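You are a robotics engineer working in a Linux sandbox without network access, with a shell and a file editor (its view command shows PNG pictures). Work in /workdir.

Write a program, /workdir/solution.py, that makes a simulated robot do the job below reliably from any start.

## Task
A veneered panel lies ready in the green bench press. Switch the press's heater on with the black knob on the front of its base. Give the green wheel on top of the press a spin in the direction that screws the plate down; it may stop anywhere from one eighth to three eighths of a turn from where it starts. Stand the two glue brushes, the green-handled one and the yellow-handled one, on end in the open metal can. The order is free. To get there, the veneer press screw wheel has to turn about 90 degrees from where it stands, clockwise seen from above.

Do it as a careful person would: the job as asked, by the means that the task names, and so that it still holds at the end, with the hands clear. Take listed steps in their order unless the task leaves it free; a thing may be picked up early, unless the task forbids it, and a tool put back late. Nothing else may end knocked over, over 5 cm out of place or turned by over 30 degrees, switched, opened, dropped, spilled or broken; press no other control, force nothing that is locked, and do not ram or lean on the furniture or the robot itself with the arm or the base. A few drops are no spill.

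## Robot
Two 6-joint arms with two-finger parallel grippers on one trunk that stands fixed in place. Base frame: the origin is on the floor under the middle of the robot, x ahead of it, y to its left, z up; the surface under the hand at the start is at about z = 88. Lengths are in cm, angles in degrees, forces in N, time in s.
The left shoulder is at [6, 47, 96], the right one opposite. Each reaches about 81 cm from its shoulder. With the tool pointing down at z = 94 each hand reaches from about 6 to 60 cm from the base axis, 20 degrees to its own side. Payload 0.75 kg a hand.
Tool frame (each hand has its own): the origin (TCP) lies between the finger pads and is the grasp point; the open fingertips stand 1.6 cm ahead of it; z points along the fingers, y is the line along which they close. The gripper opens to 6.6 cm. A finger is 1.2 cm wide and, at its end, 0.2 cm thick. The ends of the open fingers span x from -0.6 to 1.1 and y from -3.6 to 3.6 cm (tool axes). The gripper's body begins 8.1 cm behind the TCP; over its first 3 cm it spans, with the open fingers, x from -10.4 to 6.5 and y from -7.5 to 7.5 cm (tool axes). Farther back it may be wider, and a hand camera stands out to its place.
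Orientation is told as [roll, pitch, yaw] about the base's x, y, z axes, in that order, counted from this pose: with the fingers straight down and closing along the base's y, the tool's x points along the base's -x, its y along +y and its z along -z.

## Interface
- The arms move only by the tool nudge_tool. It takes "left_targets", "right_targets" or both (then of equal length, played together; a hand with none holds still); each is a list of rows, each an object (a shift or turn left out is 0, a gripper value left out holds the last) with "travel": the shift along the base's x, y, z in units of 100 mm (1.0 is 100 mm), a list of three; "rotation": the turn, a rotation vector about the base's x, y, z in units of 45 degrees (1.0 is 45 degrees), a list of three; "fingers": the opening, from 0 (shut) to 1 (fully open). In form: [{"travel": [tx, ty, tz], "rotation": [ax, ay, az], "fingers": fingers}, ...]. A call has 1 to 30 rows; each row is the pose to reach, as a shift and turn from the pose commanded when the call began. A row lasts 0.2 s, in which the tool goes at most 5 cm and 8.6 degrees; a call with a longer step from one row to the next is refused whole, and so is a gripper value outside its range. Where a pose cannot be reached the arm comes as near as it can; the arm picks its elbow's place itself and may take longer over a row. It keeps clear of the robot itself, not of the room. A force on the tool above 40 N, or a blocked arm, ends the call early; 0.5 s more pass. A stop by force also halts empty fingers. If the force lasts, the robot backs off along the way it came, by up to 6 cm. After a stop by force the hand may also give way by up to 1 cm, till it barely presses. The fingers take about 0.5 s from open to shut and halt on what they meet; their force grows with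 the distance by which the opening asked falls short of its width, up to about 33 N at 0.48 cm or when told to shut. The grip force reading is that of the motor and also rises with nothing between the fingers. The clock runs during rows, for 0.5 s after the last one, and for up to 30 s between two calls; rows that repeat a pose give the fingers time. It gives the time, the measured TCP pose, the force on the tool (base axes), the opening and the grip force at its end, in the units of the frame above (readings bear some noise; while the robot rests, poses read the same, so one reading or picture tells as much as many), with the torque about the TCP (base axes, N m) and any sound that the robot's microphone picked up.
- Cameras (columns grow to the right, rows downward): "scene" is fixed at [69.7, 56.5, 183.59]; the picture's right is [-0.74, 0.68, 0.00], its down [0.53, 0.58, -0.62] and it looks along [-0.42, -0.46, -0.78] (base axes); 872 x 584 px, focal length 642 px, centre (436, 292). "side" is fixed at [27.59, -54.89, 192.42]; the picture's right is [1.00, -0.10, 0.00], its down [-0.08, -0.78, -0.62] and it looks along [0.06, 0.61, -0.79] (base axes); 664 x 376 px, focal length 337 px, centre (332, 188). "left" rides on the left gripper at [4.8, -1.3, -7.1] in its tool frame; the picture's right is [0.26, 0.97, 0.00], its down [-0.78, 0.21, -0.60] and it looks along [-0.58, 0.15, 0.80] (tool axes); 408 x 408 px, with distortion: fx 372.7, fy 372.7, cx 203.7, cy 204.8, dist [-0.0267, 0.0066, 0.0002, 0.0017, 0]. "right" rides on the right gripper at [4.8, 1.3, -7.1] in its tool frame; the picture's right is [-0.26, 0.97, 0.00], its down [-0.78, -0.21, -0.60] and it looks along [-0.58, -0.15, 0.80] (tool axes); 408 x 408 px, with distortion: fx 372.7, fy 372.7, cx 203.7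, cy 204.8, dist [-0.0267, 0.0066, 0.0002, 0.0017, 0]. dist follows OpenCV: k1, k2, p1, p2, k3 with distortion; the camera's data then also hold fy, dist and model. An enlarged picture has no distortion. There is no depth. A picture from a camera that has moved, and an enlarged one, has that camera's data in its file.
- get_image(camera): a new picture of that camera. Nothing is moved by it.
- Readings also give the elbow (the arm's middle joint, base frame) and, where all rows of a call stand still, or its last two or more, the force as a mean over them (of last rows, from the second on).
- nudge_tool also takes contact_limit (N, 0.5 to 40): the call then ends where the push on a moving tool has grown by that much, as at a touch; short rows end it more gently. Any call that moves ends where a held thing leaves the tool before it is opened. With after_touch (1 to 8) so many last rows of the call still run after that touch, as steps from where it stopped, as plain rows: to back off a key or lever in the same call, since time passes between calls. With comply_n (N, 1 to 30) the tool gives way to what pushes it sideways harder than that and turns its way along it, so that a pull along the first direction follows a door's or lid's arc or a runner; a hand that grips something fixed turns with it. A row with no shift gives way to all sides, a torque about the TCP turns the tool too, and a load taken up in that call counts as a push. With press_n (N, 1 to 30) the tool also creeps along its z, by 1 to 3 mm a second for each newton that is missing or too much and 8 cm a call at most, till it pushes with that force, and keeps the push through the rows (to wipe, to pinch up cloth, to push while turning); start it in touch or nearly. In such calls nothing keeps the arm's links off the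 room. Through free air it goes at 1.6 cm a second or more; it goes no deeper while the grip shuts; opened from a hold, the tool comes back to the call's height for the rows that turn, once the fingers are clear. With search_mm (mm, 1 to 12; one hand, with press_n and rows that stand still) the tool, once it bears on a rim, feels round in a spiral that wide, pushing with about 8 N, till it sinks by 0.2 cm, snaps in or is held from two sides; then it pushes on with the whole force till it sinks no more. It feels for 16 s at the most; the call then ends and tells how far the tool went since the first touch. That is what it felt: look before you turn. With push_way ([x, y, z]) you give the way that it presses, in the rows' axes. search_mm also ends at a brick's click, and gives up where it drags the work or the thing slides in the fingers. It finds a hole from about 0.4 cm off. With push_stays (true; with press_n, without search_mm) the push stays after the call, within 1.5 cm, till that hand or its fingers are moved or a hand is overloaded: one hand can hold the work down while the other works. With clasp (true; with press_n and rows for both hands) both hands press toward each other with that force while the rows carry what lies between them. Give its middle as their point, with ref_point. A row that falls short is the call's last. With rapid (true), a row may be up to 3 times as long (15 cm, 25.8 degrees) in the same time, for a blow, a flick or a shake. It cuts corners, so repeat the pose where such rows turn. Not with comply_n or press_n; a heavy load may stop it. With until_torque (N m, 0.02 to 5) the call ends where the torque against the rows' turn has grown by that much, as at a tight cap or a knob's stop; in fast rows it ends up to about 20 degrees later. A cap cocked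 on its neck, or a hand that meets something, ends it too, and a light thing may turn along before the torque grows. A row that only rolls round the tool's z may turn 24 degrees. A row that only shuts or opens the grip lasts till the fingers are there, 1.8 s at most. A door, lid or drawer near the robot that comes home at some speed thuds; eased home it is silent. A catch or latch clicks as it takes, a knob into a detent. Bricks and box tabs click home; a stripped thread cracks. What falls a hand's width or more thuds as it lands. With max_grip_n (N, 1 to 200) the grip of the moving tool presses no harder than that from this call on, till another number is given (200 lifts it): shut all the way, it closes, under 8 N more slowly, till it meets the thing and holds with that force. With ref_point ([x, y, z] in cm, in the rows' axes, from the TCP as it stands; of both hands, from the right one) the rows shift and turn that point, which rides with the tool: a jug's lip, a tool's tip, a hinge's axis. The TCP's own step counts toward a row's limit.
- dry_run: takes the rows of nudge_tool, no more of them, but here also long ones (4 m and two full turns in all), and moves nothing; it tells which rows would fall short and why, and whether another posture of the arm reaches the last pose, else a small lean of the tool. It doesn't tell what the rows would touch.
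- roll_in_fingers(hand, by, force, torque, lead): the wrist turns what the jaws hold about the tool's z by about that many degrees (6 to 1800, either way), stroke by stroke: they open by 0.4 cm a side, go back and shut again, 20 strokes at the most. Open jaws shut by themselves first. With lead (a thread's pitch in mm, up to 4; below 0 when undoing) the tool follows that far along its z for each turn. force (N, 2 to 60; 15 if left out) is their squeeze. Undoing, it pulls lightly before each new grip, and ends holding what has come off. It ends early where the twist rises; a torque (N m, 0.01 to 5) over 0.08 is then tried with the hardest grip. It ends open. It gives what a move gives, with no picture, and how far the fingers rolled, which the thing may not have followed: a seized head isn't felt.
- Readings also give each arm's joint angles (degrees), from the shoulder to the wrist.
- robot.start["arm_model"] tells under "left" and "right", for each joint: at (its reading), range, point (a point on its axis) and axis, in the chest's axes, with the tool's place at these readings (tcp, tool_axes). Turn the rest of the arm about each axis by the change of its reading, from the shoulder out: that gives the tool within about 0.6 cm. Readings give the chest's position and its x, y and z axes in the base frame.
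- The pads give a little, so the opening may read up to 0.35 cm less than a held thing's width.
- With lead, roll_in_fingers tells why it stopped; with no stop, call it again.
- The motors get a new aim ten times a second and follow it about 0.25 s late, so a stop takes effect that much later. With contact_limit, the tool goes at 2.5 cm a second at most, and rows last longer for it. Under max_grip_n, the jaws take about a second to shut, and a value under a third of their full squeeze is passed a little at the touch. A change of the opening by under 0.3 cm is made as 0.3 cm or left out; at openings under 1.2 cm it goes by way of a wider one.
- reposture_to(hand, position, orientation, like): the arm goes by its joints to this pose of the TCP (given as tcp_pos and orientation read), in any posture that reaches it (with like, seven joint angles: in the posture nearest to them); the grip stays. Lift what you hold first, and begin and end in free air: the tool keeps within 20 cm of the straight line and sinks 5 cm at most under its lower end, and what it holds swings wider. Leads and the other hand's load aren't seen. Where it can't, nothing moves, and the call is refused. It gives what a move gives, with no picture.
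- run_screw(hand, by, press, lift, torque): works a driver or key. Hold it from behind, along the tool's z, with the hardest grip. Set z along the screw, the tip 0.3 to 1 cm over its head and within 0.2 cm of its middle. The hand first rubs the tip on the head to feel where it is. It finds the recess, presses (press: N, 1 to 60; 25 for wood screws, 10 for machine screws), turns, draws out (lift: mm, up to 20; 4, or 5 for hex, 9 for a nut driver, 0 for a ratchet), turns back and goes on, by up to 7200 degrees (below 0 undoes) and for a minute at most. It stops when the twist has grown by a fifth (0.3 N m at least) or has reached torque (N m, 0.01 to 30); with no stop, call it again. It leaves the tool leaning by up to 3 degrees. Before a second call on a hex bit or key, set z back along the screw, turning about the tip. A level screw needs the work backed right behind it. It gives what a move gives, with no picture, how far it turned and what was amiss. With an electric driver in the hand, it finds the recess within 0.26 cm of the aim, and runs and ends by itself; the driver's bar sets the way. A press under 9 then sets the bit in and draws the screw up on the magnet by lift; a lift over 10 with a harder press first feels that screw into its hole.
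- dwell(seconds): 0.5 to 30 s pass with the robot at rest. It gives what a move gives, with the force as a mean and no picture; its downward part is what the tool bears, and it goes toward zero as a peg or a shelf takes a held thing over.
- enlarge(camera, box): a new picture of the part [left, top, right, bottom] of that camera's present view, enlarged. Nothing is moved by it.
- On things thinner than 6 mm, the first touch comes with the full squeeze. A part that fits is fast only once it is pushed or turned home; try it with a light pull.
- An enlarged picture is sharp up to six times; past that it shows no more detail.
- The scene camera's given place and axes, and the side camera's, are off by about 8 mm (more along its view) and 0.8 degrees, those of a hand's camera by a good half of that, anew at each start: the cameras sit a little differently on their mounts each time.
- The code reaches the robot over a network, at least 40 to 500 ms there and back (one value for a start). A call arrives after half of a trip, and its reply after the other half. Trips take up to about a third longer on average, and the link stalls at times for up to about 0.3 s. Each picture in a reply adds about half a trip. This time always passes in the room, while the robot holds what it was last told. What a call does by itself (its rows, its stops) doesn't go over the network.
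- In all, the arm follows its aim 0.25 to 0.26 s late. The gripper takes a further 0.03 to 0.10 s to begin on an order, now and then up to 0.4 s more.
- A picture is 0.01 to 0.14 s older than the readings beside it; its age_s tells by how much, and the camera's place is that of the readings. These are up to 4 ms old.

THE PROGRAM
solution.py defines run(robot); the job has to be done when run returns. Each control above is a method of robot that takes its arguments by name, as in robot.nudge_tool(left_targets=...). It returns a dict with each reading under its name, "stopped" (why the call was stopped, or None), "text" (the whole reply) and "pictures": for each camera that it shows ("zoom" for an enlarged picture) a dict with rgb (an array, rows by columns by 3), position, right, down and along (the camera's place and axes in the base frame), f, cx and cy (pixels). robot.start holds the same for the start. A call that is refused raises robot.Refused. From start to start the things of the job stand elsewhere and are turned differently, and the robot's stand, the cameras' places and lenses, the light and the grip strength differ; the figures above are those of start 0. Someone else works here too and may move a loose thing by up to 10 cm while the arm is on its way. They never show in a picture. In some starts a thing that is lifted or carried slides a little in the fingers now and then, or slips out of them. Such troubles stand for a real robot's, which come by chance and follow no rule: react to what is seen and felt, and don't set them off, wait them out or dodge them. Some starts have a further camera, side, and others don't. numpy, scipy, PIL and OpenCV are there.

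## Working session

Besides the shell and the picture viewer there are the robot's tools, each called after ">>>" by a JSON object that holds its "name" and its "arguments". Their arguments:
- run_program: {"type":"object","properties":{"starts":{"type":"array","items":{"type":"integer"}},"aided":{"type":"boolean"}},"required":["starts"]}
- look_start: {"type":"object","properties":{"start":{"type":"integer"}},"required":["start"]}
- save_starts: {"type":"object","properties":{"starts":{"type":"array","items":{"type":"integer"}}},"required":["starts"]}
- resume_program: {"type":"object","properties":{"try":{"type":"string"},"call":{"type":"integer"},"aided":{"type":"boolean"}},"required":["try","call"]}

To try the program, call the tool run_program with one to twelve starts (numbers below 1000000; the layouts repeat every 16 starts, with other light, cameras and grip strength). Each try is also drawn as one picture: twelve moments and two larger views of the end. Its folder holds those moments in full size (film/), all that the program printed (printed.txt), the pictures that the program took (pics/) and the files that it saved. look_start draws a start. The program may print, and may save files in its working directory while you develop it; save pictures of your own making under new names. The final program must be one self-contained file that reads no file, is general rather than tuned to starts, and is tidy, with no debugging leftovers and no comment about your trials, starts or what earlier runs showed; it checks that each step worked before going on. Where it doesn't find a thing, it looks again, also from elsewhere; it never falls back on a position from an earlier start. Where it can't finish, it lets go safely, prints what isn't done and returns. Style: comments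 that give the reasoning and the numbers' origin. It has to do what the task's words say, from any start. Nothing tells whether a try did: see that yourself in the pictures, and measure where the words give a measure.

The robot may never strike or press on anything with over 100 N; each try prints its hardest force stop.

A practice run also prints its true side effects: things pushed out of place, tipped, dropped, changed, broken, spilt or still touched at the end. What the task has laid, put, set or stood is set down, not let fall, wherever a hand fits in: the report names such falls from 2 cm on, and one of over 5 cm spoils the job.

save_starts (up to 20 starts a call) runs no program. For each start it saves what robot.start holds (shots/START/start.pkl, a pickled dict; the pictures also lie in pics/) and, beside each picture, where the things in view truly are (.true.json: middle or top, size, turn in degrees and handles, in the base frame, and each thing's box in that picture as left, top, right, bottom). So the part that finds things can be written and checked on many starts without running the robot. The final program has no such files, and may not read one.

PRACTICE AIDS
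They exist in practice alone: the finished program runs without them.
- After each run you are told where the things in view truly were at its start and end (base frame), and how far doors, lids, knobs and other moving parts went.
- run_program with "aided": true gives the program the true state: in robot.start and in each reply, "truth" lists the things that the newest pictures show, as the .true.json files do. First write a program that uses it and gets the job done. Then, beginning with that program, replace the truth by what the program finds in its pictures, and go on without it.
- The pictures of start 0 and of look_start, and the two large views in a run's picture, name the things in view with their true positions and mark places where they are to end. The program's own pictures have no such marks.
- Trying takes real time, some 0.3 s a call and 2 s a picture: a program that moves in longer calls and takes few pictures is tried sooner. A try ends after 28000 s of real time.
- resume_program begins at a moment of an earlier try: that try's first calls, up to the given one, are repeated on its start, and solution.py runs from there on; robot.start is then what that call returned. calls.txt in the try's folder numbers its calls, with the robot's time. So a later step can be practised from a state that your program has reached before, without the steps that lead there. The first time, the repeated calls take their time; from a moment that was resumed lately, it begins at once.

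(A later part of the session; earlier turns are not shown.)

```bash
cd /workdir && cat src/c_arm.py
```

```text
# ------------------------------------------------------------------------------ what is where

def gap_to_cylinder(points, axis, radius, bottom, top):
    out = np.hypot(points[:, 0] - axis[0], points[:, 1] - axis[1]) - radius
    over = np.maximum(points[:, 2] - top, bottom - points[:, 2])
    return (np.hypot(np.maximum(out, 0), np.maximum(over, 0))
            + np.minimum(np.maximum(out, over), 0)).min()


def gap_to_box(points, half_x, half_y, top):
    out = np.c_[abs(points[:, :2]) - [half_x, half_y], points[:, 2] - top]
    return (np.linalg.norm(np.maximum(out, 0), axis=1) + np.minimum(out.max(1), 0)).min()


def gap_to_brush(points, brush):
    along = np.clip((points - brush.centre) @ brush.way, -BRUSH_LENGTH / 2, BRUSH_LENGTH / 2)
    return np.linalg.norm(points - brush.centre - along[:, None] * brush.way, axis=1).min() - 0.9


class Room:
    """The latest known places of the things, and how far points are from them."""

    def __init__(self):
        self.wheel = None
        self.can = None
        self.lying = {}
        self.standing = {}

    def move_can(self, place):
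        """Note a new place of the can; what stands in it goes along."""
        place = at_height(place, CAN_TOP)
        self.standing = {colour: Brush(brush.centre + place - self.can, brush.way)
                         for colour, brush in self.standing.items()}
        self.can = place

    def press_gap(self, points):
        if self.wheel is None:
            return np.inf
        local = points - at_height(self.wheel, 0)
        # Base, platen, frame, and the wheel with its handle.
        return min(gap_to_box(local, 15, 19, 96), gap_to_box(local, 13, 15, 105),
                   gap_to_box(local, 3.5, 20.5, 121),
                   gap_to_cylinder(points, self.wheel, 11.2, 120.5, 129))

    def can_gap(self, points):
        if self.can is None:
            return np.inf
        return gap_to_cylinder(points, self.can, CAN_RADIUS, 0, CAN_TOP)

    def standing_gap(self, points):
        return min((gap_to_brush(points, brush) for brush in self.standing.values()),
                   default=np.inf)

    def gap(self, points):
        return min(self.press_gap(points), self.can_gap(points), self.standing_gap(points))


# -------------------------------------------------------------------------------------- arms

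# From robot.start["arm_model"]: lengths of upper arm, forearm and hand, the angle by which the
# upper arm leads its joint's reading, and the ranges of the six joints.
UPPER_ARM, FOREARM, HAND, LEAD = 30.59, 30.0, 20.0, 11.27
JOINT_LOW = np.array([-175, -104, 2, -175, -105, -175.0])
JOINT_HIGH = np.array([175, 70, 178, 175, 126, 175.0])
ROW_SHIFT, ROW_TURN, CALL_ROWS = 3.5, 7.5, 30  # a row may take 5 cm and 8.6 degrees
NOTHING = np.zeros((0, 3))


class Arm:
    """Kinematics, moves and the camera of one arm."""

    def __init__(self, robot, side):
        self.robot, self.side = robot, side
        self.mirror = 1 if side == "right" else -1
        self.shoulder = np.array([6.0, -47.0 * self.mirror, 96.0])
        self.reply = robot.start
        self.home = self.pose
        self.load = NOTHING  # points of what the fingers hold, in the tool frame
        self.finger_views = [(Picture(robot.start["pictures"][side]), self.pose)]
        self.camera_shift = camera_shift(self.finger_views)

    @property
    def pose(self):
        roll, pitch, yaw = self.reply[self.side + "_orientation"]
        axes = turn(EZ * yaw) @ turn(EY * pitch) @ turn(EX * roll) @ tool_axes(0, 0)
        return np.array(self.reply[self.side + "_tcp_pos"], float), axes

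    @property
    def joints(self):
        return np.array(self.reply[self.side + "_joint angles"], float)[[0, 1, 3, 4, 5, 6]]

    @property
    def opening(self):
        return self.reply[self.side + "_grip_width"]

    def pose_at(self, q):
        upper, fore = np.radians([q[1] + LEAD, q[1] + q[2]])
        swing = turn(EZ * q[0] * self.mirror)
        axes = (swing @ turn(EY * (q[1] + q[2])) @ turn(EZ * q[3] * self.mirror)
                @ turn(EY * q[4]) @ turn(EZ * q[5] * self.mirror))
        wrist = swing @ [UPPER_ARM * np.sin(upper) + FOREARM * np.sin(fore), 0,
                         UPPER_ARM * np.cos(upper) + FOREARM * np.cos(fore)]
        return self.shoulder + wrist + HAND * axes[:, 2], axes

    def joints_for(self, pose):
        """Joint angles with the elbow up and the wrist bent as at the start, or None."""
        wrist = pose[0] - HAND * pose[1][:, 2] - self.shoulder
        span = np.linalg.norm(wrist)
        if not 5 < span < UPPER_ARM + FOREARM:
            return None
        swing = azimuth_of(wrist)
        upper = np.degrees(
            np.arctan2(np.hypot(wrist[0], wrist[1]), wrist[2])
            - np.arccos((UPPER_ARM ** 2 + span ** 2 - FOREARM ** 2) / (2 * UPPER_ARM * span)))
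        bend = np.degrees(
            np.arccos((span ** 2 - UPPER_ARM ** 2 - FOREARM ** 2) / (2 * UPPER_ARM * FOREARM)))
        rest = (turn(EZ * swing) @ turn(EY * (upper + bend))).T @ pose[1]
        q = np.array([swing * self.mirror, upper - LEAD, bend + LEAD,
                      self.mirror * azimuth_of(rest[:, 2]),
                      np.degrees(np.arccos(np.clip(rest[2, 2], -1, 1))),
                      self.mirror * azimuth_of([-rest[2, 0], rest[2, 1]])])
        return q if min((q - JOINT_LOW).min(), (JOINT_HIGH - q).min()) > 5 else None

    def strain(self, *poses):
        """How awkward a run of poses is: 0 is easy, infinite is out of reach.

        A stretched elbow turns the joints' friction into large force readings, and a straight
        wrist has to spin round for small moves.
        """
        qs = [self.joints_for(pose) for pose in poses]
        if any(q is None or q[2] < 33 or q[4] < 10 for q in qs):
            return np.inf
        leap = abs(np.diff(qs, axis=0)).max(initial=0)
        if leap > 90:
            return np.inf
        return leap / 60 + max(max(0, 55 - q[2]) / 10 + max(0, 30 - q[4]) / 10
                               + max(0, q[4] - 112) / 10 + max(0, abs(q[3]) - 140) / 15
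                               + max(0, abs(q[5]) - 155) / 10 for q in qs)

    def follow(self, poses, opening=None, rest=0, step=ROW_SHIFT, **options):
        """Go through poses; False if the robot stopped on the way.

        Rows count from the last command, and are given here from the measured pose. So what the
        soft joints fell short by is added to the command.
        """
        path = [self.pose]
        for place, axes in poses:
            last_place, last_axes = path[-1]
            shift, swing = place - last_place, turn_between(last_axes, axes)
            count = int(max(np.linalg.norm(shift) / step, np.linalg.norm(swing) / ROW_TURN)) + 1
            path += [(last_place + shift * k / count, turn(swing * k / count) @ last_axes)
                     for k in range(1, count + 1)]
        path += [path[-1]] * rest
        for first in range(0, len(path) - 1, CALL_ROWS):
            base_place, base_axes = path[first]
            rows = [{"travel": ((place - base_place) / 10).tolist(),
                     "rotation": (turn_between(base_axes, axes) / 45).tolist()}
                    for place, axes in path[first + 1:first + 1 + CALL_ROWS]]
            if opening is not None:
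                rows[0]["fingers"] = opening / FULLY_OPEN
            self.reply = self.robot.nudge_tool(**{self.side + "_targets": rows}, **options)
            if self.reply["stopped"]:
                return False
        return True

    def go(self, *poses, **options):
        """A move through free air, where a stop means trouble."""
        if not self.follow(poses, **options):
            raise Trouble(self.reply["stopped"])

    def settle(self, pose, within):
        for _ in range(3):
            if np.linalg.norm(self.pose[0] - pose[0]) > within:
                self.go(pose, step=1.0, rest=1)

    def set_fingers(self, opening, **options):
        self.follow([self.pose], opening, rest=2, **options)

    def travel(self, pose, room, opening=None):
        """A long move, even in the joints, and bowed out where that would pass too near things."""
        start, end = self.joints, self.joints_for(pose)
        if end is None:
            raise Trouble("out of reach")
        hull = np.concatenate([hand_points(FULLY_OPEN), self.load])

        def joint_path(bow, count):
            t = np.linspace(0, 1, count)[:, None]
            return start + t * (end - start) + 4 * t * (1 - t) * bow

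        def gap(q):
            if min((q - JOINT_LOW).min(), (JOINT_HIGH - q).min(), q[2] - 25, q[4] - 5) < 0:
                return -np.inf
            points = carried(self.pose_at(q), hull)
            return min(room.gap(points), points[:, 2].min() - BENCH - 8)  # over the bench's clutter

        wanted = min(4.0, gap(start), gap(end)) - 0.5
        bows = np.random.default_rng(0).normal(size=(150, 6)) * [15, 15, 15, 25, 15, 25]
        best = (-np.inf, np.zeros(6))
        for bow in bows * np.linspace(0, 1.2, len(bows))[:, None]:
            least = min(gap(q) for q in joint_path(bow, 25)[1:-1])
            best = max(best, (least, bow), key=lambda entry: entry[0])
            if least >= wanted:
                break
        poses = [self.pose]
        for between in map(self.pose_at, joint_path(best[1], 300)):
            if (np.linalg.norm(between[0] - poses[-1][0]) > 0.85 * ROW_SHIFT
                    or np.linalg.norm(turn_between(poses[-1][1], between[1])) > 0.85 * ROW_TURN):
                poses.append(between)
        self.go(*poses[1:], pose, opening=opening)

    def look(self):
        """A picture of the hand's camera, with its true place and with the fingers blanked."""
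        data = self.robot.get_image(camera=self.side)["pictures"][self.side]
        if len(self.finger_views) < 3 and self.opening > FULLY_OPEN - 0.1:
            self.finger_views.append((Picture(data), self.pose))
            self.camera_shift = camera_shift(self.finger_views)
        picture = Picture(data, self.pose[1] @ self.camera_shift)
        for side in (1, -1):
            picture.hide(carried(self.pose, finger_points(self.opening, side)))
        return picture

    def aimed(self, target, axes, sight, distance):
        """The pose with these axes whose camera sees a place along a line of the tool frame."""
        return target - axes @ (np.array([4.8, 1.3 * self.mirror, -7.1]) + distance * unit(sight)), axes

    def view_pose(self, target, room, views):
        """The easiest free pose that shows a place between the open fingertips, or None.

        views are the tool's axes to choose from, the best first.
        """
        options = []
        for rank, axes in enumerate(views):
            for nearer in (0.0, 4.0, 8.0):
                pose = self.aimed(target, axes, np.array([-0.48, -0.14 * self.mirror, 0.87]), 37 - nearer)
                points = carried(pose, hand_points(FULLY_OPEN))
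                if min(room.gap(points), points[:, 2].min() - BENCH - 8) > 4:
                    options.append((self.strain(pose) + 0.7 * rank + nearer / 4, pose))
        cost, pose = min(options, key=lambda entry: entry[0], default=(np.inf, None))
        return pose if cost < np.inf else None

    def feel_down(self, depth):
        """Creep down until the hand bears on something; False if it finds nothing that deep.

        The joints' friction would set off a stop on force, whereas pressing leaves it out.
        """
        start = self.pose[0][2]
        while start - self.pose[0][2] < depth:
            before = self.pose[0][2]
            self.follow([self.pose], rest=7, press_n=6, push_way=[0, 0, -1])
            if before - self.pose[0][2] < 0.2:
                return True
        return False
```

```bash
cd /workdir && cat src/d_job.py src/z_dev.py
```

```text
# ------------------------------------------------------------------------- the fixed cameras

def fixed_pictures(robot):
    names = [name for name in ("scene", "side") if name in robot.start["pictures"]]
    return [Picture(robot.get_image(camera=name)["pictures"][name]) for name in names]


def agreed(findings, least_score):
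    """Mean of the best-scoring place and of those that agree with it, or None."""
    best, best_score = max(findings, key=lambda entry: entry[1])
    if best_score < least_score:
        return None
    return np.mean([place for place, score in findings
                    if score >= least_score and level_distance(place, best) < 7], 0)


def spot_things(pictures, room):
    """Rough places of wheel and can, searched for all over the bench within reach."""
    if room.wheel is None:
        room.wheel = agreed([spot_wheel(picture) for picture in pictures], 0.3)
    can = agreed([find_circle(picture, "dark", np.array([48.0, -5.0, CAN_TOP]), 36,
                              CAN_MOUTH - 0.5, CAN_MOUTH + 0.2) for picture in pictures], 0.55)
    if can is not None:
        room.move_can(can)


# --------------------------------------------------------------------------------- the wheel

def crank_azimuths(arm, room):
    """Azimuth of the wheel's handle in each fixed camera; NaN where that does not show it."""
    for _ in range(3):
        azimuths = np.array([crank_azimuth(picture) for picture in fixed_pictures(arm.robot)])
        if not np.isnan(azimuths).all():
            return azimuths
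        arm.travel(arm.home, room, FULLY_OPEN)  # the hand may have hidden it
    raise Trouble("the wheel's handle is not seen")


def crank_pose(foot, dip, yaw, back=0.0):
    """The nearly level pose with the handle between the pads, or one on the way to that.

    The camera is under the fingers here, so it has to dip more from afar to see the handle.
    """
    axes = tool_axes(yaw, 90 - dip - min(1.3 * back, 30 - dip))
    return foot + (3.8 + 0.25 * back) * EZ - back * heading(yaw) - axes @ [0.3, 0, 0.3], axes


def crank_arc(foot, start, by):
    """Places of the handle's foot as the wheel turns clockwise; the arm trails by 7 degrees."""
    return foot + CRANK_RADIUS * (heading(start - np.linspace(0, by + 7, CALL_ROWS)) - heading(start))


def crank_poses(arm, arc, dip, yaw):
    """The poses along an arc, as far as the arm reaches them."""
    poses = [crank_pose(foot, dip, yaw) for foot in arc]
    while len(poses) > 1 and arm.strain(*poses) == np.inf:
        poses.pop()
    return poses


def plan_crank(arm, arc):
    """The tool's dip and yaw that reach the most of an arc with the least strain."""
    options = []
    for dip in (15, 10, 5):
        for yaw in (-20, -30, -10):
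            poses = crank_poses(arm, arc, dip, yaw)
            options.append((arm.strain(*poses) + abs(yaw + 20) / 10 + 0.6 * (len(arc) - len(poses)),
                            dip, yaw))
    cost, dip, yaw = min(options)
    if cost == np.inf:
        raise Trouble("the wheel's handle is out of reach")
    return dip, yaw


def crank_stroke(arm, room, start, by):
    """Take the handle lightly, so that it can turn in the fingers, and lead it clockwise."""
    foot = room.wheel + CRANK_RADIUS * heading(start)
    dip, yaw = plan_crank(arm, crank_arc(foot, start, by))
    for aside, back in ((0, 13), (0, 17), (5, 15), (-5, 15)):
        guess = foot + aside * heading(yaw + 90)
        arm.travel(crank_pose(guess, dip, yaw, back), room, FULLY_OPEN)
        seen = find_crank(arm.look(), guess, 4.5)
        if seen is not None:
            break
    else:
        raise Trouble("the hand does not see the wheel's handle")
    arm.go(crank_pose(seen, dip, yaw, 6), rest=1)
    foot = find_crank(arm.look(), seen, 2.4)
    if foot is not None:
        poses = crank_poses(arm, crank_arc(foot, start, by), dip, yaw)
        if arm.follow([shifted(poses[0], 0.4 * EZ)], step=1.5):  # reaching out, the arm sags by that
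            arm.set_fingers(0, max_grip_n=10)
            if 1.0 < arm.opening < 2.5:  # the handle is 1.8 cm thick
                arm.follow(poses[1:])
            arm.set_fingers(FULLY_OPEN, max_grip_n=200)
        seen = carried(arm.pose, np.array([0.3, 0, 0.3])) - 3.8 * EZ
    arm.follow([crank_pose(seen, dip, yaw, back) for back in (6, 15)])


def turn_wheel(arm, room):
    first = crank_azimuths(arm, room)
    start = azimuth_of(np.nansum(heading(first), 0))
    turned = 0.0
    for _ in range(4):
        crank_stroke(arm, room, start - turned, 90 - turned)
        # A camera's own error is the same before and after, and drops out of the difference.
        now = crank_azimuths(arm, room)
        changes = wrap(first - now)
        turned = np.nanmean(wrap(start - now) if np.isnan(changes).all() else changes)
        if turned > 65:
            break
    # The task allows 45 to 135 degrees; 8 are left for the error of the two measurements.
    if not 53 < turned < 127:
        raise Trouble(f"the wheel has turned by {turned:.0f} degrees")


# ---------------------------------------------------------------------------------- the knob

def knob_pose(plate, axes, angle, back=0.0, up=0.0):
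    """The pads on the sides of the knob's bar, when its pointer stands at that angle.

    The fingers come steeply from above, which keeps the hand's body off the bench, and the
    whole hand swings about the knob's axis.
    """
    tool = axes @ turn(EX * angle) @ tool_axes(0, 40)
    return plate - (KNOB_FRONT - 0.85 + back) * axes[:, 0] + up * EZ - tool @ (PAD - 0.1 * EZ), tool


def see_knob(arm, plate, axes):
    picture = arm.look()
    seen = find_plate(picture, plate, axes)
    if seen is None:
        raise Trouble("the knob's plate is not seen")
    return seen[0], seen[1], pointer_angle(picture, *seen)


def approach_knob(arm, room):
    """Find the plate from afar, from several places if need be."""
    expected = at_height(room.wheel, WHEEL_Z) + KNOB_FROM_WHEEL
    for aside, back, up in ((0, 8, 5), (0, 12, 8), (6, 11, 7), (-6, 11, 7), (12, 11, 7), (-12, 11, 7)):
        guess = expected + aside * EY
        arm.travel(knob_pose(guess, np.eye(3), 0, back, up), room, FULLY_OPEN)
        seen = find_plate(arm.look(), guess, np.eye(3))
        if seen is not None:
            return seen
    raise Trouble("the heater's knob is not seen")


def twist_knob(arm, plate, axes, start):
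    """Grip the bar at its present angle and turn it to its stop."""
    # The hand's error changes by over a centimetre as it swings, so the plate's place is taken
    # at three angles, and the turn follows a parabola through these.
    angles, places = (KNOB_ON, 0.0, -KNOB_ON), []
    for angle in angles:
        arm.go(knob_pose(plate, axes, angle, 3.5, 1.2))
        plate, axes, _ = see_knob(arm, plate, axes)
        places.append(plate)
    parabola = np.polyfit(angles, places, 2)

    def drift(angle):
        return np.array([angle ** 2 - start ** 2, angle - start, 0]) @ parabola

    plate = plate - drift(-KNOB_ON)
    arm.go(knob_pose(plate, axes, start, 3.5, 1.2), knob_pose(plate, axes, start, 1.5, 0.3), opening=4.6)
    plate, axes, _ = see_knob(arm, plate, axes)
    for _ in range(4):
        arm.follow([knob_pose(plate, axes, start)], step=0.7, rest=1)
        plate, axes, _ = see_knob(arm, plate, axes)
        if np.linalg.norm(arm.pose[0] - knob_pose(plate, axes, start)[0]) < 0.3:
            break
    arm.set_fingers(0)
    if 0.5 < arm.opening < 1.5:  # the bar is 1 cm thick
        arm.follow([knob_pose(plate + drift(angle), axes, angle)
                    for angle in np.linspace(start, KNOB_ON + 1, 30)[1:]], rest=1)
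    arm.set_fingers(3.3)
    place, tool = arm.pose
    arm.follow([(place - 3.5 * axes[:, 0] + 1.2 * EZ, tool)])
    return plate + drift(0.0), axes


def switch_heater(arm, room):
    plate, axes = approach_knob(arm, room)
    for attempt in range(5):
        arm.go(knob_pose(plate, axes, 0, 4.5, 2), opening=FULLY_OPEN)
        plate, axes, pointer = see_knob(arm, plate, axes)
        if pointer is None:
            raise Trouble("the knob's pointer is not seen")
        if pointer > KNOB_ON - 6:
            arm.go(knob_pose(plate, axes, 0, 10, 10))
            return
        if attempt < 4:
            plate, axes = twist_knob(arm, plate, axes, max(pointer, -KNOB_ON))
    raise Trouble("the knob does not stay on")




# ---- development harness
import pickle, traceback, time
np.set_printoptions(precision=2, suppress=True, linewidth=250)
def note(*a):
    open('trace.txt', 'a').write(' '.join(x if isinstance(x, str) else ('%.2f' % x if isinstance(x, float) else str(x)) for x in a).replace('array', '').replace('  ', ' ') + '\n')
DEV = {'n': 0, 'log': [], 'draw': 0, 'truth': {}}
class Proxy:
    def __init__(s, r):
        s.r = r; s.start = r.start; s.Refused = r.Refused; s.keep(r.start)
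    def keep(s, rep):
        for t in rep.get('truth') or []: DEV['truth'][t['name']] = t
    def get_image(s, camera):
        DEV['n'] += 1; rep = s.r.get_image(camera=camera); s.keep(rep)
        B = [(t['name'][0], t['centre'], t.get('yaw'), t.get('tilt')) for t in rep.get('truth') or [] if 'brush' in t['name'] or t['name'] == 'boiler can']
        note('#%d' % DEV['n'], 'pic', camera, str(B).replace(', ', ' ') if B and B != DEV.get('B') else ''); DEV['B'] = B
        return rep
    def nudge_tool(s, **kw):
        DEV['n'] += 1; rep = s.r.nudge_tool(**kw); h = 'left' if 'left_targets' in kw else 'right'
        fr = [f.name for f in traceback.extract_stack()[:-1] if f.name not in ('follow', 'go')][-1]
        o = ' '.join('%s=%s' % (k, v) for k, v in kw.items() if 'targets' not in k and k != 'push_way')
        heard = [x for x in rep['text'].split('\n') if x.startswith('heard')]
        note('#%d' % DEV['n'], fr, h[0], 't%.0f' % rep['clock'], 'n%d' % len(kw[h + '_targets']), 'p', np.array(rep[h + '_tcp_pos']), 'F', np.array(rep[h + '_wrist_force']).round().astype(int), 'w', rep[h + '_grip_width'],
             'q', np.array(rep[h + '_joint angles'])[[0, 1, 3, 4, 5, 6]].round().astype(int), str(o or ''), ('STOP ' + rep['stopped'][:110]) if rep['stopped'] else '', *heard)
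        return rep
    def __getattr__(s, k):
        def f(**kw):
            DEV['n'] += 1; note('#%d' % DEV['n'], k); return getattr(s.r, k)(**kw)
        return f
def wrap_log(name, show=lambda a, r: r):
    f = globals()[name]
    def g(*a, **k):
        r = f(*a, **k); note('   ', name, *[x for x in a if isinstance(x, str)], '->', str(show(a, r)).replace('\n', '').replace('Brush(centre=', '').replace('way=', '').replace('np.int64', '').replace('np.float64', '')); return r
    globals()[name] = g
_fit = fit_outline
def fit_outline(picture, layer, model, spread, reaches, least):
    x, found = _fit(picture, layer, model, spread, reaches, least)
    P, T, r = model(x); P = P + np.reshape(r, (-1, 1)) * unit(np.cross(P - picture.eye, T))
    im = picture.__dict__.setdefault('im', np.array(picture.data['rgb'])[:, :, ::-1].copy())
    for u, f in zip(picture.project(P), found):
        if not np.isnan(u[0]) and abs(u).max() < 2000: cv2.circle(im, tuple((u * 16).astype(int).tolist()), 20, (255, 255, 0) if np.isnan(f) else (255, 0, 255) if f else (0, 0, 255), -1, cv2.LINE_AA, 4)
    cv2.imwrite('fit%03d.jpg' % DEV['n'], im); DEV['fit'] = '| x %s on %d/%d' % (x[3:], np.nansum(found), (~np.isnan(found)).sum()); return x, found
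_look = Arm.look
def look(s):
    p = _look(s); DEV['log'].append(dict(n=DEV['n'], data=p.data, side=s.side, pose=s.pose, w=s.opening, shift=s.camera_shift, load=s.load, truth=dict(DEV['truth']), q=s.joints,
                                         by=[f.name for f in traceback.extract_stack()[:-1]][-1])); return p
Arm.look = look
wf = lambda a, r: str(r) + DEV.get('fit', '')
wrap_log('camera_shift'); wrap_log('find_can', wf); wrap_log('fit_brush', wf); wrap_log('spot_brush', lambda a, r: (r[0].centre, round(azimuth_of(r[0].way)), round(float(r[1]), 2)))
wrap_log('find_crank', wf); wrap_log('plan_crank'); wrap_log('find_plate', lambda a, r: wf(a, r and (r[0], turn_between(np.eye(3), r[1]))))
wrap_log('crank_azimuth'); wrap_log('pointer_angle'); wrap_log('plan_grip'); wrap_log('spot_things', lambda a, r: (a[1].wheel, a[1].can))
wrap_log('look_past_brush', lambda a, r: (a[2].tilt, r[1].tilt))
for _n in ('find_standing', 'over_can'):
    if _n in globals(): wrap_log(_n)
_run = run
def run(robot):
    try: _run(Proxy(robot))
    except Exception: note(traceback.format_exc()); print(traceback.format_exc().splitlines()[-1])
    finally: pickle.dump(DEV['log'], open('log.pkl', 'wb'))
```

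```bash
cd /workdir && cat src/e_brush.py
```

```text
# ------------------------------------------------------------------ planning a brush's move

# A brush is gripped `length` from the end that will be its foot: sign is +1 where that is the
# bristles. The fingers tilt toward the foot, so that they point a little down, not up, once the
# brush is upright; they may also lean sideways, away from something near. The hand comes in
# along the brush, `slope` cm for each cm down, so that the camera sees all of it.
Grip = namedtuple("Grip", "sign length tilt lean slope")
Placing = namedtuple("Placing", "cost look hover down brush")
GRASP_OPENING = 5.0
LOOK_HEIGHTS, LIFT = (15.0, 7.0, 2.5), 13.0


def grasp_pose(brush, grip, height=0.0):
    """The pose that grips a lying brush, or the one that much higher on the way to it."""
    foot = grip.sign * unit(at_height(brush.way, 0))
    leaning = turn(foot * grip.lean)
    axes = leaning @ tool_axes(azimuth_of(foot), grip.tilt)
    point = brush.centre + grip.sign * brush.way * (BRUSH_LENGTH / 2 - grip.length)
    back = grip.slope * max(0.0, height - LOOK_HEIGHTS[-1])
    return point - axes @ PAD + height * leaning[:, 2] - back * foot, axes


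def lift_pose(brush, grip, height):
    """Straight up from the grip, so that a brush that slips falls back to where it lay."""
    return grasp_pose(brush, grip._replace(slope=0), height)


def foot_way(grip):
    """Direction from the pads to the held brush's foot, in the tool frame."""
    return turn(EY * grip.tilt) @ -EX


def held_points(grip):
    along = np.linspace(grip.length - BRUSH_LENGTH, grip.length, 10)[:, None] * foot_way(grip)
    return (PAD + along[:, None] + lattice((-0.6, 0.6), (-0.9, 0.9), (-0.4, 0.4))).reshape(-1, 3)


def can_look_pose(arm, can, azimuth, grip):
    """A pose with the can in the upper corner of the picture, which a held brush leaves free."""
    place, axes = arm.aimed(can, overhand_axes(azimuth, 56), np.array([-0.4, 0.22 * arm.mirror, 1.0]), 33)
    lowest = carried((place, axes), held_points(grip))[:, 2].min()
    return place + max(0.0, CAN_TOP + 3 - lowest) * EZ, axes


def plan_placing(arm, room, grip):
    """The easiest way to stand a brush that is held so, or None.

    Its foot goes to the middle of the floor, or beside the other's foot, and it leans so that it
    is 3 cm from the middle at the mouth. Let go, it has only a little way left to the rim.
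    """
    hull = hand_points(GRASP_OPENING)
    feet = at_height(room.can, CAN_FLOOR) + (1.8 * heading(np.arange(0, 360, 90.0))
                                             if room.standing else np.zeros((1, 3)))
    options = []
    for swing in (-75, -60, -45, -32, -20, -10, 10, 20, 32, 45, 60, 75):
        azimuth = azimuth_of(room.can - arm.shoulder) + swing
        upright = overhand_axes(azimuth, 90 - grip.tilt)
        look = can_look_pose(arm, room.can, azimuth, grip)
        if room.gap(carried(look, np.concatenate([hull, held_points(grip)]))) < 1.5:
            continue
        # Leaning sideways is best: then the opening finger lowers the brush.
        for side, extra in ((90, 0), (-90, 0), (45, 0.3), (-45, 0.3), (0, 0.6), (135, 1), (-135, 1)):
            for foot in feet:
                up = unit(at_height(room.can, CAN_TOP) + 3 * heading(azimuth + side) - foot)
                axes = turn(unit(np.cross(EZ, up)) * np.degrees(np.arccos(up[2]))) @ upright
                down = foot + grip.length * up - axes @ PAD, axes
                hover = shifted(down, (CAN_TOP + 4 - CAN_FLOOR) * EZ)
                strain = arm.strain(look, hover, down)
                if strain == np.inf:
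                    continue
                low, high = carried(down, hull), carried(hover, hull)
                gap = min(room.can_gap(low), low[:, 2].min() - BENCH - 4,
                          room.press_gap(np.concatenate([low, high])) - 2)
                if gap < 0.7:
                    continue
                brush = Brush(foot + BRUSH_LENGTH / 2 * up, -grip.sign * up)
                line = brush_points(brush)
                swept = np.concatenate([line + rise * EZ for rise in (0, 4, 8, 13)])
                hand_gap = room.standing_gap(np.concatenate([low, low - 6 * axes[:, 2], (low + high) / 2]))
                # Its top should also stay out of the way to a brush that is still to be taken.
                free = min((level_distance(foot + BRUSH_LENGTH * up, other.centre)
                            for other in room.lying.values()), default=np.inf)
                cost = (strain + extra + 1.5 * max(0, 2.5 - gap) + 2 * max(0, 3 - hand_gap)
                        + 1.5 * max(0, 2 - room.standing_gap(swept)) + 0.15 * max(0, 22 - free))
                options.append(Placing(cost, look, hover, down, brush))
    return min(options, key=lambda placing: placing.cost, default=None)


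def grip_options(arm, room, brush):
    """All grips that the arm reaches and that keep the hand off the things nearby, with costs."""
    fingers = len(hand_points(GRASP_OPENING)) - len(HAND_BODY)
    # At 14.5 cm the pads lie on the handle or on the ferrule, and stay 4 cm over the can's rim.
    lengths = ((1, 14.5, 0), (-1, 14.5, 0), (1, 16.5, 0.8), (1, 12.5, 1.5), (-1, 12.3, 1.5))
    tilts = ((30, 0), (20, 0.3), (38, 0.6), (10, 0.8), (0, 1.5), (-10, 2.5))
    for sign, length, length_cost in lengths:
        for tilt, tilt_cost in tilts:
            full_slope = np.tan(np.radians(tilt + 7)) + 0.35
            for lean in (0, 10, -10, 20, -20, 28, -28):
                for share, slope_cost in ((1, 0), (0.5, 0.7), (0, 1.5)):
                    grip = Grip(sign, length, tilt, lean, share * full_slope)
                    way_in = [grasp_pose(brush, grip, height) for height in LOOK_HEIGHTS + (0,)]
                    way_in += [lift_pose(brush, grip, height) for height in (7, LIFT)]
                    strain = arm.strain(*way_in)
                    if strain == np.inf:
                        continue
                    way_in += [grasp_pose(brush, grip, height) for height in (11, 4.7)]
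                    points = np.array([carried(pose, hand_points(GRASP_OPENING)) for pose in way_in])
                    body_gap = points[:, fingers:, 2].min() - BENCH - 1.5
                    points = points.reshape(-1, 3)
                    gap = min([room.gap(points), room.press_gap(points) - 1.5, body_gap]
                              + [gap_to_brush(points, other) + 1.5 for other in room.lying.values()])
                    if gap > 0.3:
                        yield (strain + length_cost + tilt_cost + slope_cost + (lean / 12) ** 2
                               + 2 * max(0, 3 - gap)), grip


def plan_grip(arm, room, brush):
    """The grip that is easiest for taking the brush and standing it together, or None."""
    placings, best = {}, (np.inf, None)
    for cost, grip in sorted(grip_options(arm, room, brush)):
        if cost >= best[0]:
            break
        key = grip.length, grip.tilt
        if key not in placings:
            placings[key] = plan_placing(arm, room, grip)
        if placings[key] is not None and cost + placings[key].cost < best[0]:
            best = cost + placings[key].cost, grip
    return best[1]


# ------------------------------------------------------------------------------- the brushes

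def survey_brush(arm, room, colour, guess):
    """Look at a place from above until a whole handle of that colour is seen there, or None."""
    for swing in (0, 0, 30, -30):
        guess = at_height(guess, BRUSH_Z)
        azimuth = azimuth_of(guess - arm.shoulder) + swing
        pose = arm.view_pose(guess, room, [tool_axes(azimuth, tilt) for tilt in range(0, 61, 10)])
        if pose is None:
            return None
        arm.travel(pose, room, FULLY_OPEN)
        picture = arm.look()
        rough, score = spot_brush(picture, colour, guess, 20)
        if score < 0.2:
            return None
        brush, ends = fit_brush(picture, colour, rough)
        if brush is not None and ends == 2 and level_distance(brush.centre, guess) < 12:
            # Taken from the same picture, the can and the other brush share the brush's error.
            can = find_can(picture, room.can, 12)
            if can is not None:
                room.move_can(can)
            for other in set(HANDLE_HALF) - {colour} - set(room.standing):
                rough, score = spot_brush(picture, other, guess, 20)
                if score > 0.25:
                    room.lying[other] = rough
            return brush
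        guess = rough.centre
    return None


def places_to_look(arm, room, colour):
    """Where the brush was, then where the fixed cameras suggest, then the whole bench."""
    if colour in room.lying:
        yield room.lying.pop(colour).centre
    arm.travel(arm.home, room, FULLY_OPEN)
    pictures = fixed_pictures(arm.robot)
    spot_things(pictures, room)
    hints = [spot_brush(picture, colour, np.array([48.0, -18.0, BRUSH_Z]), 32) for picture in pictures]
    for rough, score in sorted(hints, key=lambda hint: -hint[1]):
        if score > 0.2:
            yield rough.centre
    for reach, azimuths in ((42, (35, 5, 65)), (60, (60, 35, 10))):
        for azimuth in azimuths:
            yield arm.shoulder + reach * heading(arm.mirror * azimuth)


def find_brush(arm, room, colour):
    for guess in places_to_look(arm, room, colour):
        brush = survey_brush(arm, room, colour, guess)
        if brush is not None:
            return brush
    raise Trouble("it is not seen on the bench")


def holds(arm):
    return 0.6 < arm.opening < 2.4  # handles and ferrules are 1.4 to 1.8 cm wide


def pick_brush(arm, room, colour, brush, grip):
    """Come down on the brush, looking at three heights, and lift it."""
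    arm.travel(grasp_pose(brush, grip, LOOK_HEIGHTS[0]), room, FULLY_OPEN)
    for height, doubt in zip(LOOK_HEIGHTS, (7.0, 3.5, 2.5)):
        if height < LOOK_HEIGHTS[0]:
            arm.go(grasp_pose(brush, grip, height), opening=GRASP_OPENING, step=2.0)
        picture = arm.look()
        rough = brush
        if height == LOOK_HEIGHTS[0]:
            rough = spot_brush(picture, colour, at_height(brush.centre, BRUSH_Z), 8)[0]
            if rough.way @ brush.way < 0:
                rough = Brush(rough.centre - (BRUSH_LENGTH - HANDLE_LENGTH) * rough.way, -rough.way)
        seen, ends = fit_brush(picture, colour, rough)
        if (seen is None or not ends or level_distance(seen.centre, brush.centre) > doubt
                or seen.way @ brush.way < np.cos(np.radians(15))):
            arm.go(grasp_pose(brush, grip, LOOK_HEIGHTS[0]))
            raise Trouble("it does not lie where it was seen")
        brush = seen
    arm.settle(grasp_pose(brush, grip, 2.0), 0.4)
    # The lower of the wide open fingers touches first, so the hand sinks again as they narrow.
    arm.feel_down(5.0)
    arm.set_fingers(2.6)
    arm.feel_down(1.5)
    arm.set_fingers(0)
    arm.look()
    if not holds(arm):
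        arm.set_fingers(GRASP_OPENING)
        arm.go(lift_pose(brush, grip, LIFT))
        raise Trouble("the fingers missed it")
    arm.load = held_points(grip)
    arm.go(lift_pose(brush, grip, LIFT), step=1.5)
    look_past_brush(arm, colour, grip)


def look_past_brush(arm, colour, grip):
    """A picture with the held brush blanked, and the grip with the tilt that it has now.

    The brush can only swing between the pads. The camera looks along it, so the place where the
    handle's colour ends tells the angle, however the brush has slid lengthwise.
    """
    if not holds(arm):
        raise Trouble("it slipped out of the fingers")
    picture = arm.look()
    tilts = grip.tilt + np.arange(-45.0, 40.0)
    end = np.array([grip.length - (BRUSH_LENGTH - HANDLE_LENGTH) * (grip.sign > 0), 0, HANDLE_HEIGHT / 2])
    points = np.array([PAD - turn(EY * tilt) @ end for tilt in tilts])
    across = picture.read(colour, carried(arm.pose, points + np.linspace(-0.4, 0.4, 5)[:, None, None] * EY))
    shows = np.fmax.reduce(np.sign(across - HANDLE_LEVEL[colour]), 0)
    steps = [seen_mean(shows[k:k + 6], 1.0) - seen_mean(shows[k - 4:k], 1.0) for k in range(4, len(tilts) - 6)]
    if max(steps) > 1.4:
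        grip = grip._replace(tilt=tilts[4 + np.argmax(steps)] - 0.5)
    arm.load = held_points(grip)
    picture.hide(carried(arm.pose, arm.load))
    return picture, grip


def over_can(picture, can):
    """Whether the grey inside of the can shows where its mouth should be, and not the warm wood."""
    warm = picture.read("warm", raster(can, EX, EY, 3.5, 0.25)).ravel()
    return seen_mean(np.sign(0.3 - warm), 0.03) > 0.2


def let_go(arm, up):
    """Lower the brush onto the rim with the opening finger, then draw back from it."""
    place, axes = arm.pose
    for opening in (2.4, 3.6, 5.0, FULLY_OPEN):
        arm.set_fingers(opening)
    arm.load = NOTHING
    arm.look()
    place = place + 2.5 * axes[:, 1] * (axes[:, 1] @ unit(at_height(up, 0)))
    arm.follow([(place, axes)], step=0.8)
    arm.follow([(place - 7 * axes[:, 2], axes), (place - 7 * axes[:, 2] + 9 * EZ, axes)], step=2.0)


def stand_brush(arm, room, colour, grip):
    """Carry the held brush to the can and stand it in there."""
    for _ in range(5):
        placing = plan_placing(arm, room, grip)
        if placing is None:
            raise Trouble("the can is out of reach")
        arm.travel(placing.look, room)
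        planned = grip
        picture, grip = look_past_brush(arm, colour, grip)
        can = find_can(picture, room.can, 12)
        if can is None:
            spot_things(fixed_pictures(arm.robot), room)
            continue
        shift = at_height(can - room.can, 0)
        room.move_can(can)
        if np.linalg.norm(shift) > 4 or abs(grip.tilt - planned.tilt) > 6:
            continue
        hover, down = shifted(placing.hover, shift), shifted(placing.down, shift)
        arm.go((at_height((arm.pose[0] + hover[0]) / 2, max(arm.pose[0][2], hover[0][2]) + 1), arm.pose[1]), hover)
        picture, grip = look_past_brush(arm, colour, grip)
        if abs(grip.tilt - planned.tilt) > 9 or not over_can(picture, can):
            continue
        arm.go(shifted(down, 3.5 * EZ), step=1.0)
        arm.feel_down(7.0)
        over_can(look_past_brush(arm, colour, grip)[0], at_height(can, CAN_FLOOR))
        let_go(arm, -grip.sign * placing.brush.way)
        room.standing[colour] = Brush(placing.brush.centre + shift, placing.brush.way)
        return
    raise Trouble("it cannot be brought over the can")


def see_into_can(arm, room, expected):
    """Note which brushes stand in the can; look from other sides while an expected one is missing."""
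    seen = {}
    for swing in (20, -20, 50, -50):
        azimuth = azimuth_of(room.can - arm.shoulder) + swing
        pose = arm.view_pose(room.can, room, [overhand_axes(azimuth, tilt) for tilt in (40, 50, 60, 70)])
        if pose is None:
            continue
        arm.travel(pose, room, FULLY_OPEN)
        picture = arm.look()
        can = find_can(picture, room.can, 12)
        if can is None:
            continue
        room.move_can(can)
        for colour in set(HANDLE_HALF) - set(seen):
            brush = find_standing(picture, colour, can)
            if brush is not None:
                seen[colour] = Brush(brush.centre + room.can - can, brush.way)
        if set(expected) <= set(seen):
            break
    room.standing = seen


def move_brush(arm, room, colour):
    brush = find_brush(arm, room, colour)
    grip = plan_grip(arm, room, brush)
    if grip is None:
        raise Trouble("no grip reaches it")
    try:
        pick_brush(arm, room, colour, brush, grip)
    except Trouble:
        room.lying[colour] = brush
        raise
    stand_brush(arm, room, colour, grip)
    see_into_can(arm, room, room.standing)


def run(robot):
    left, right, room = Arm(robot, "left"), Arm(robot, "right"), Room()
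    pictures = fixed_pictures(robot)
    spot_things(pictures, room)
    if "w" in PARTS: turn_wheel(left, room)
    if "k" in PARTS: switch_heater(left, room)
    left.travel(left.home, room)
    if "b" in PARTS:
      for colour in list(HANDLE_HALF) * 4:
        if colour in room.standing: continue
        try: move_brush(right, room, colour)
        except Trouble as trouble:
            print(colour, trouble); note('TROUBLE', str(trouble))
            right.load = NOTHING
    right.travel(right.home, room)
```

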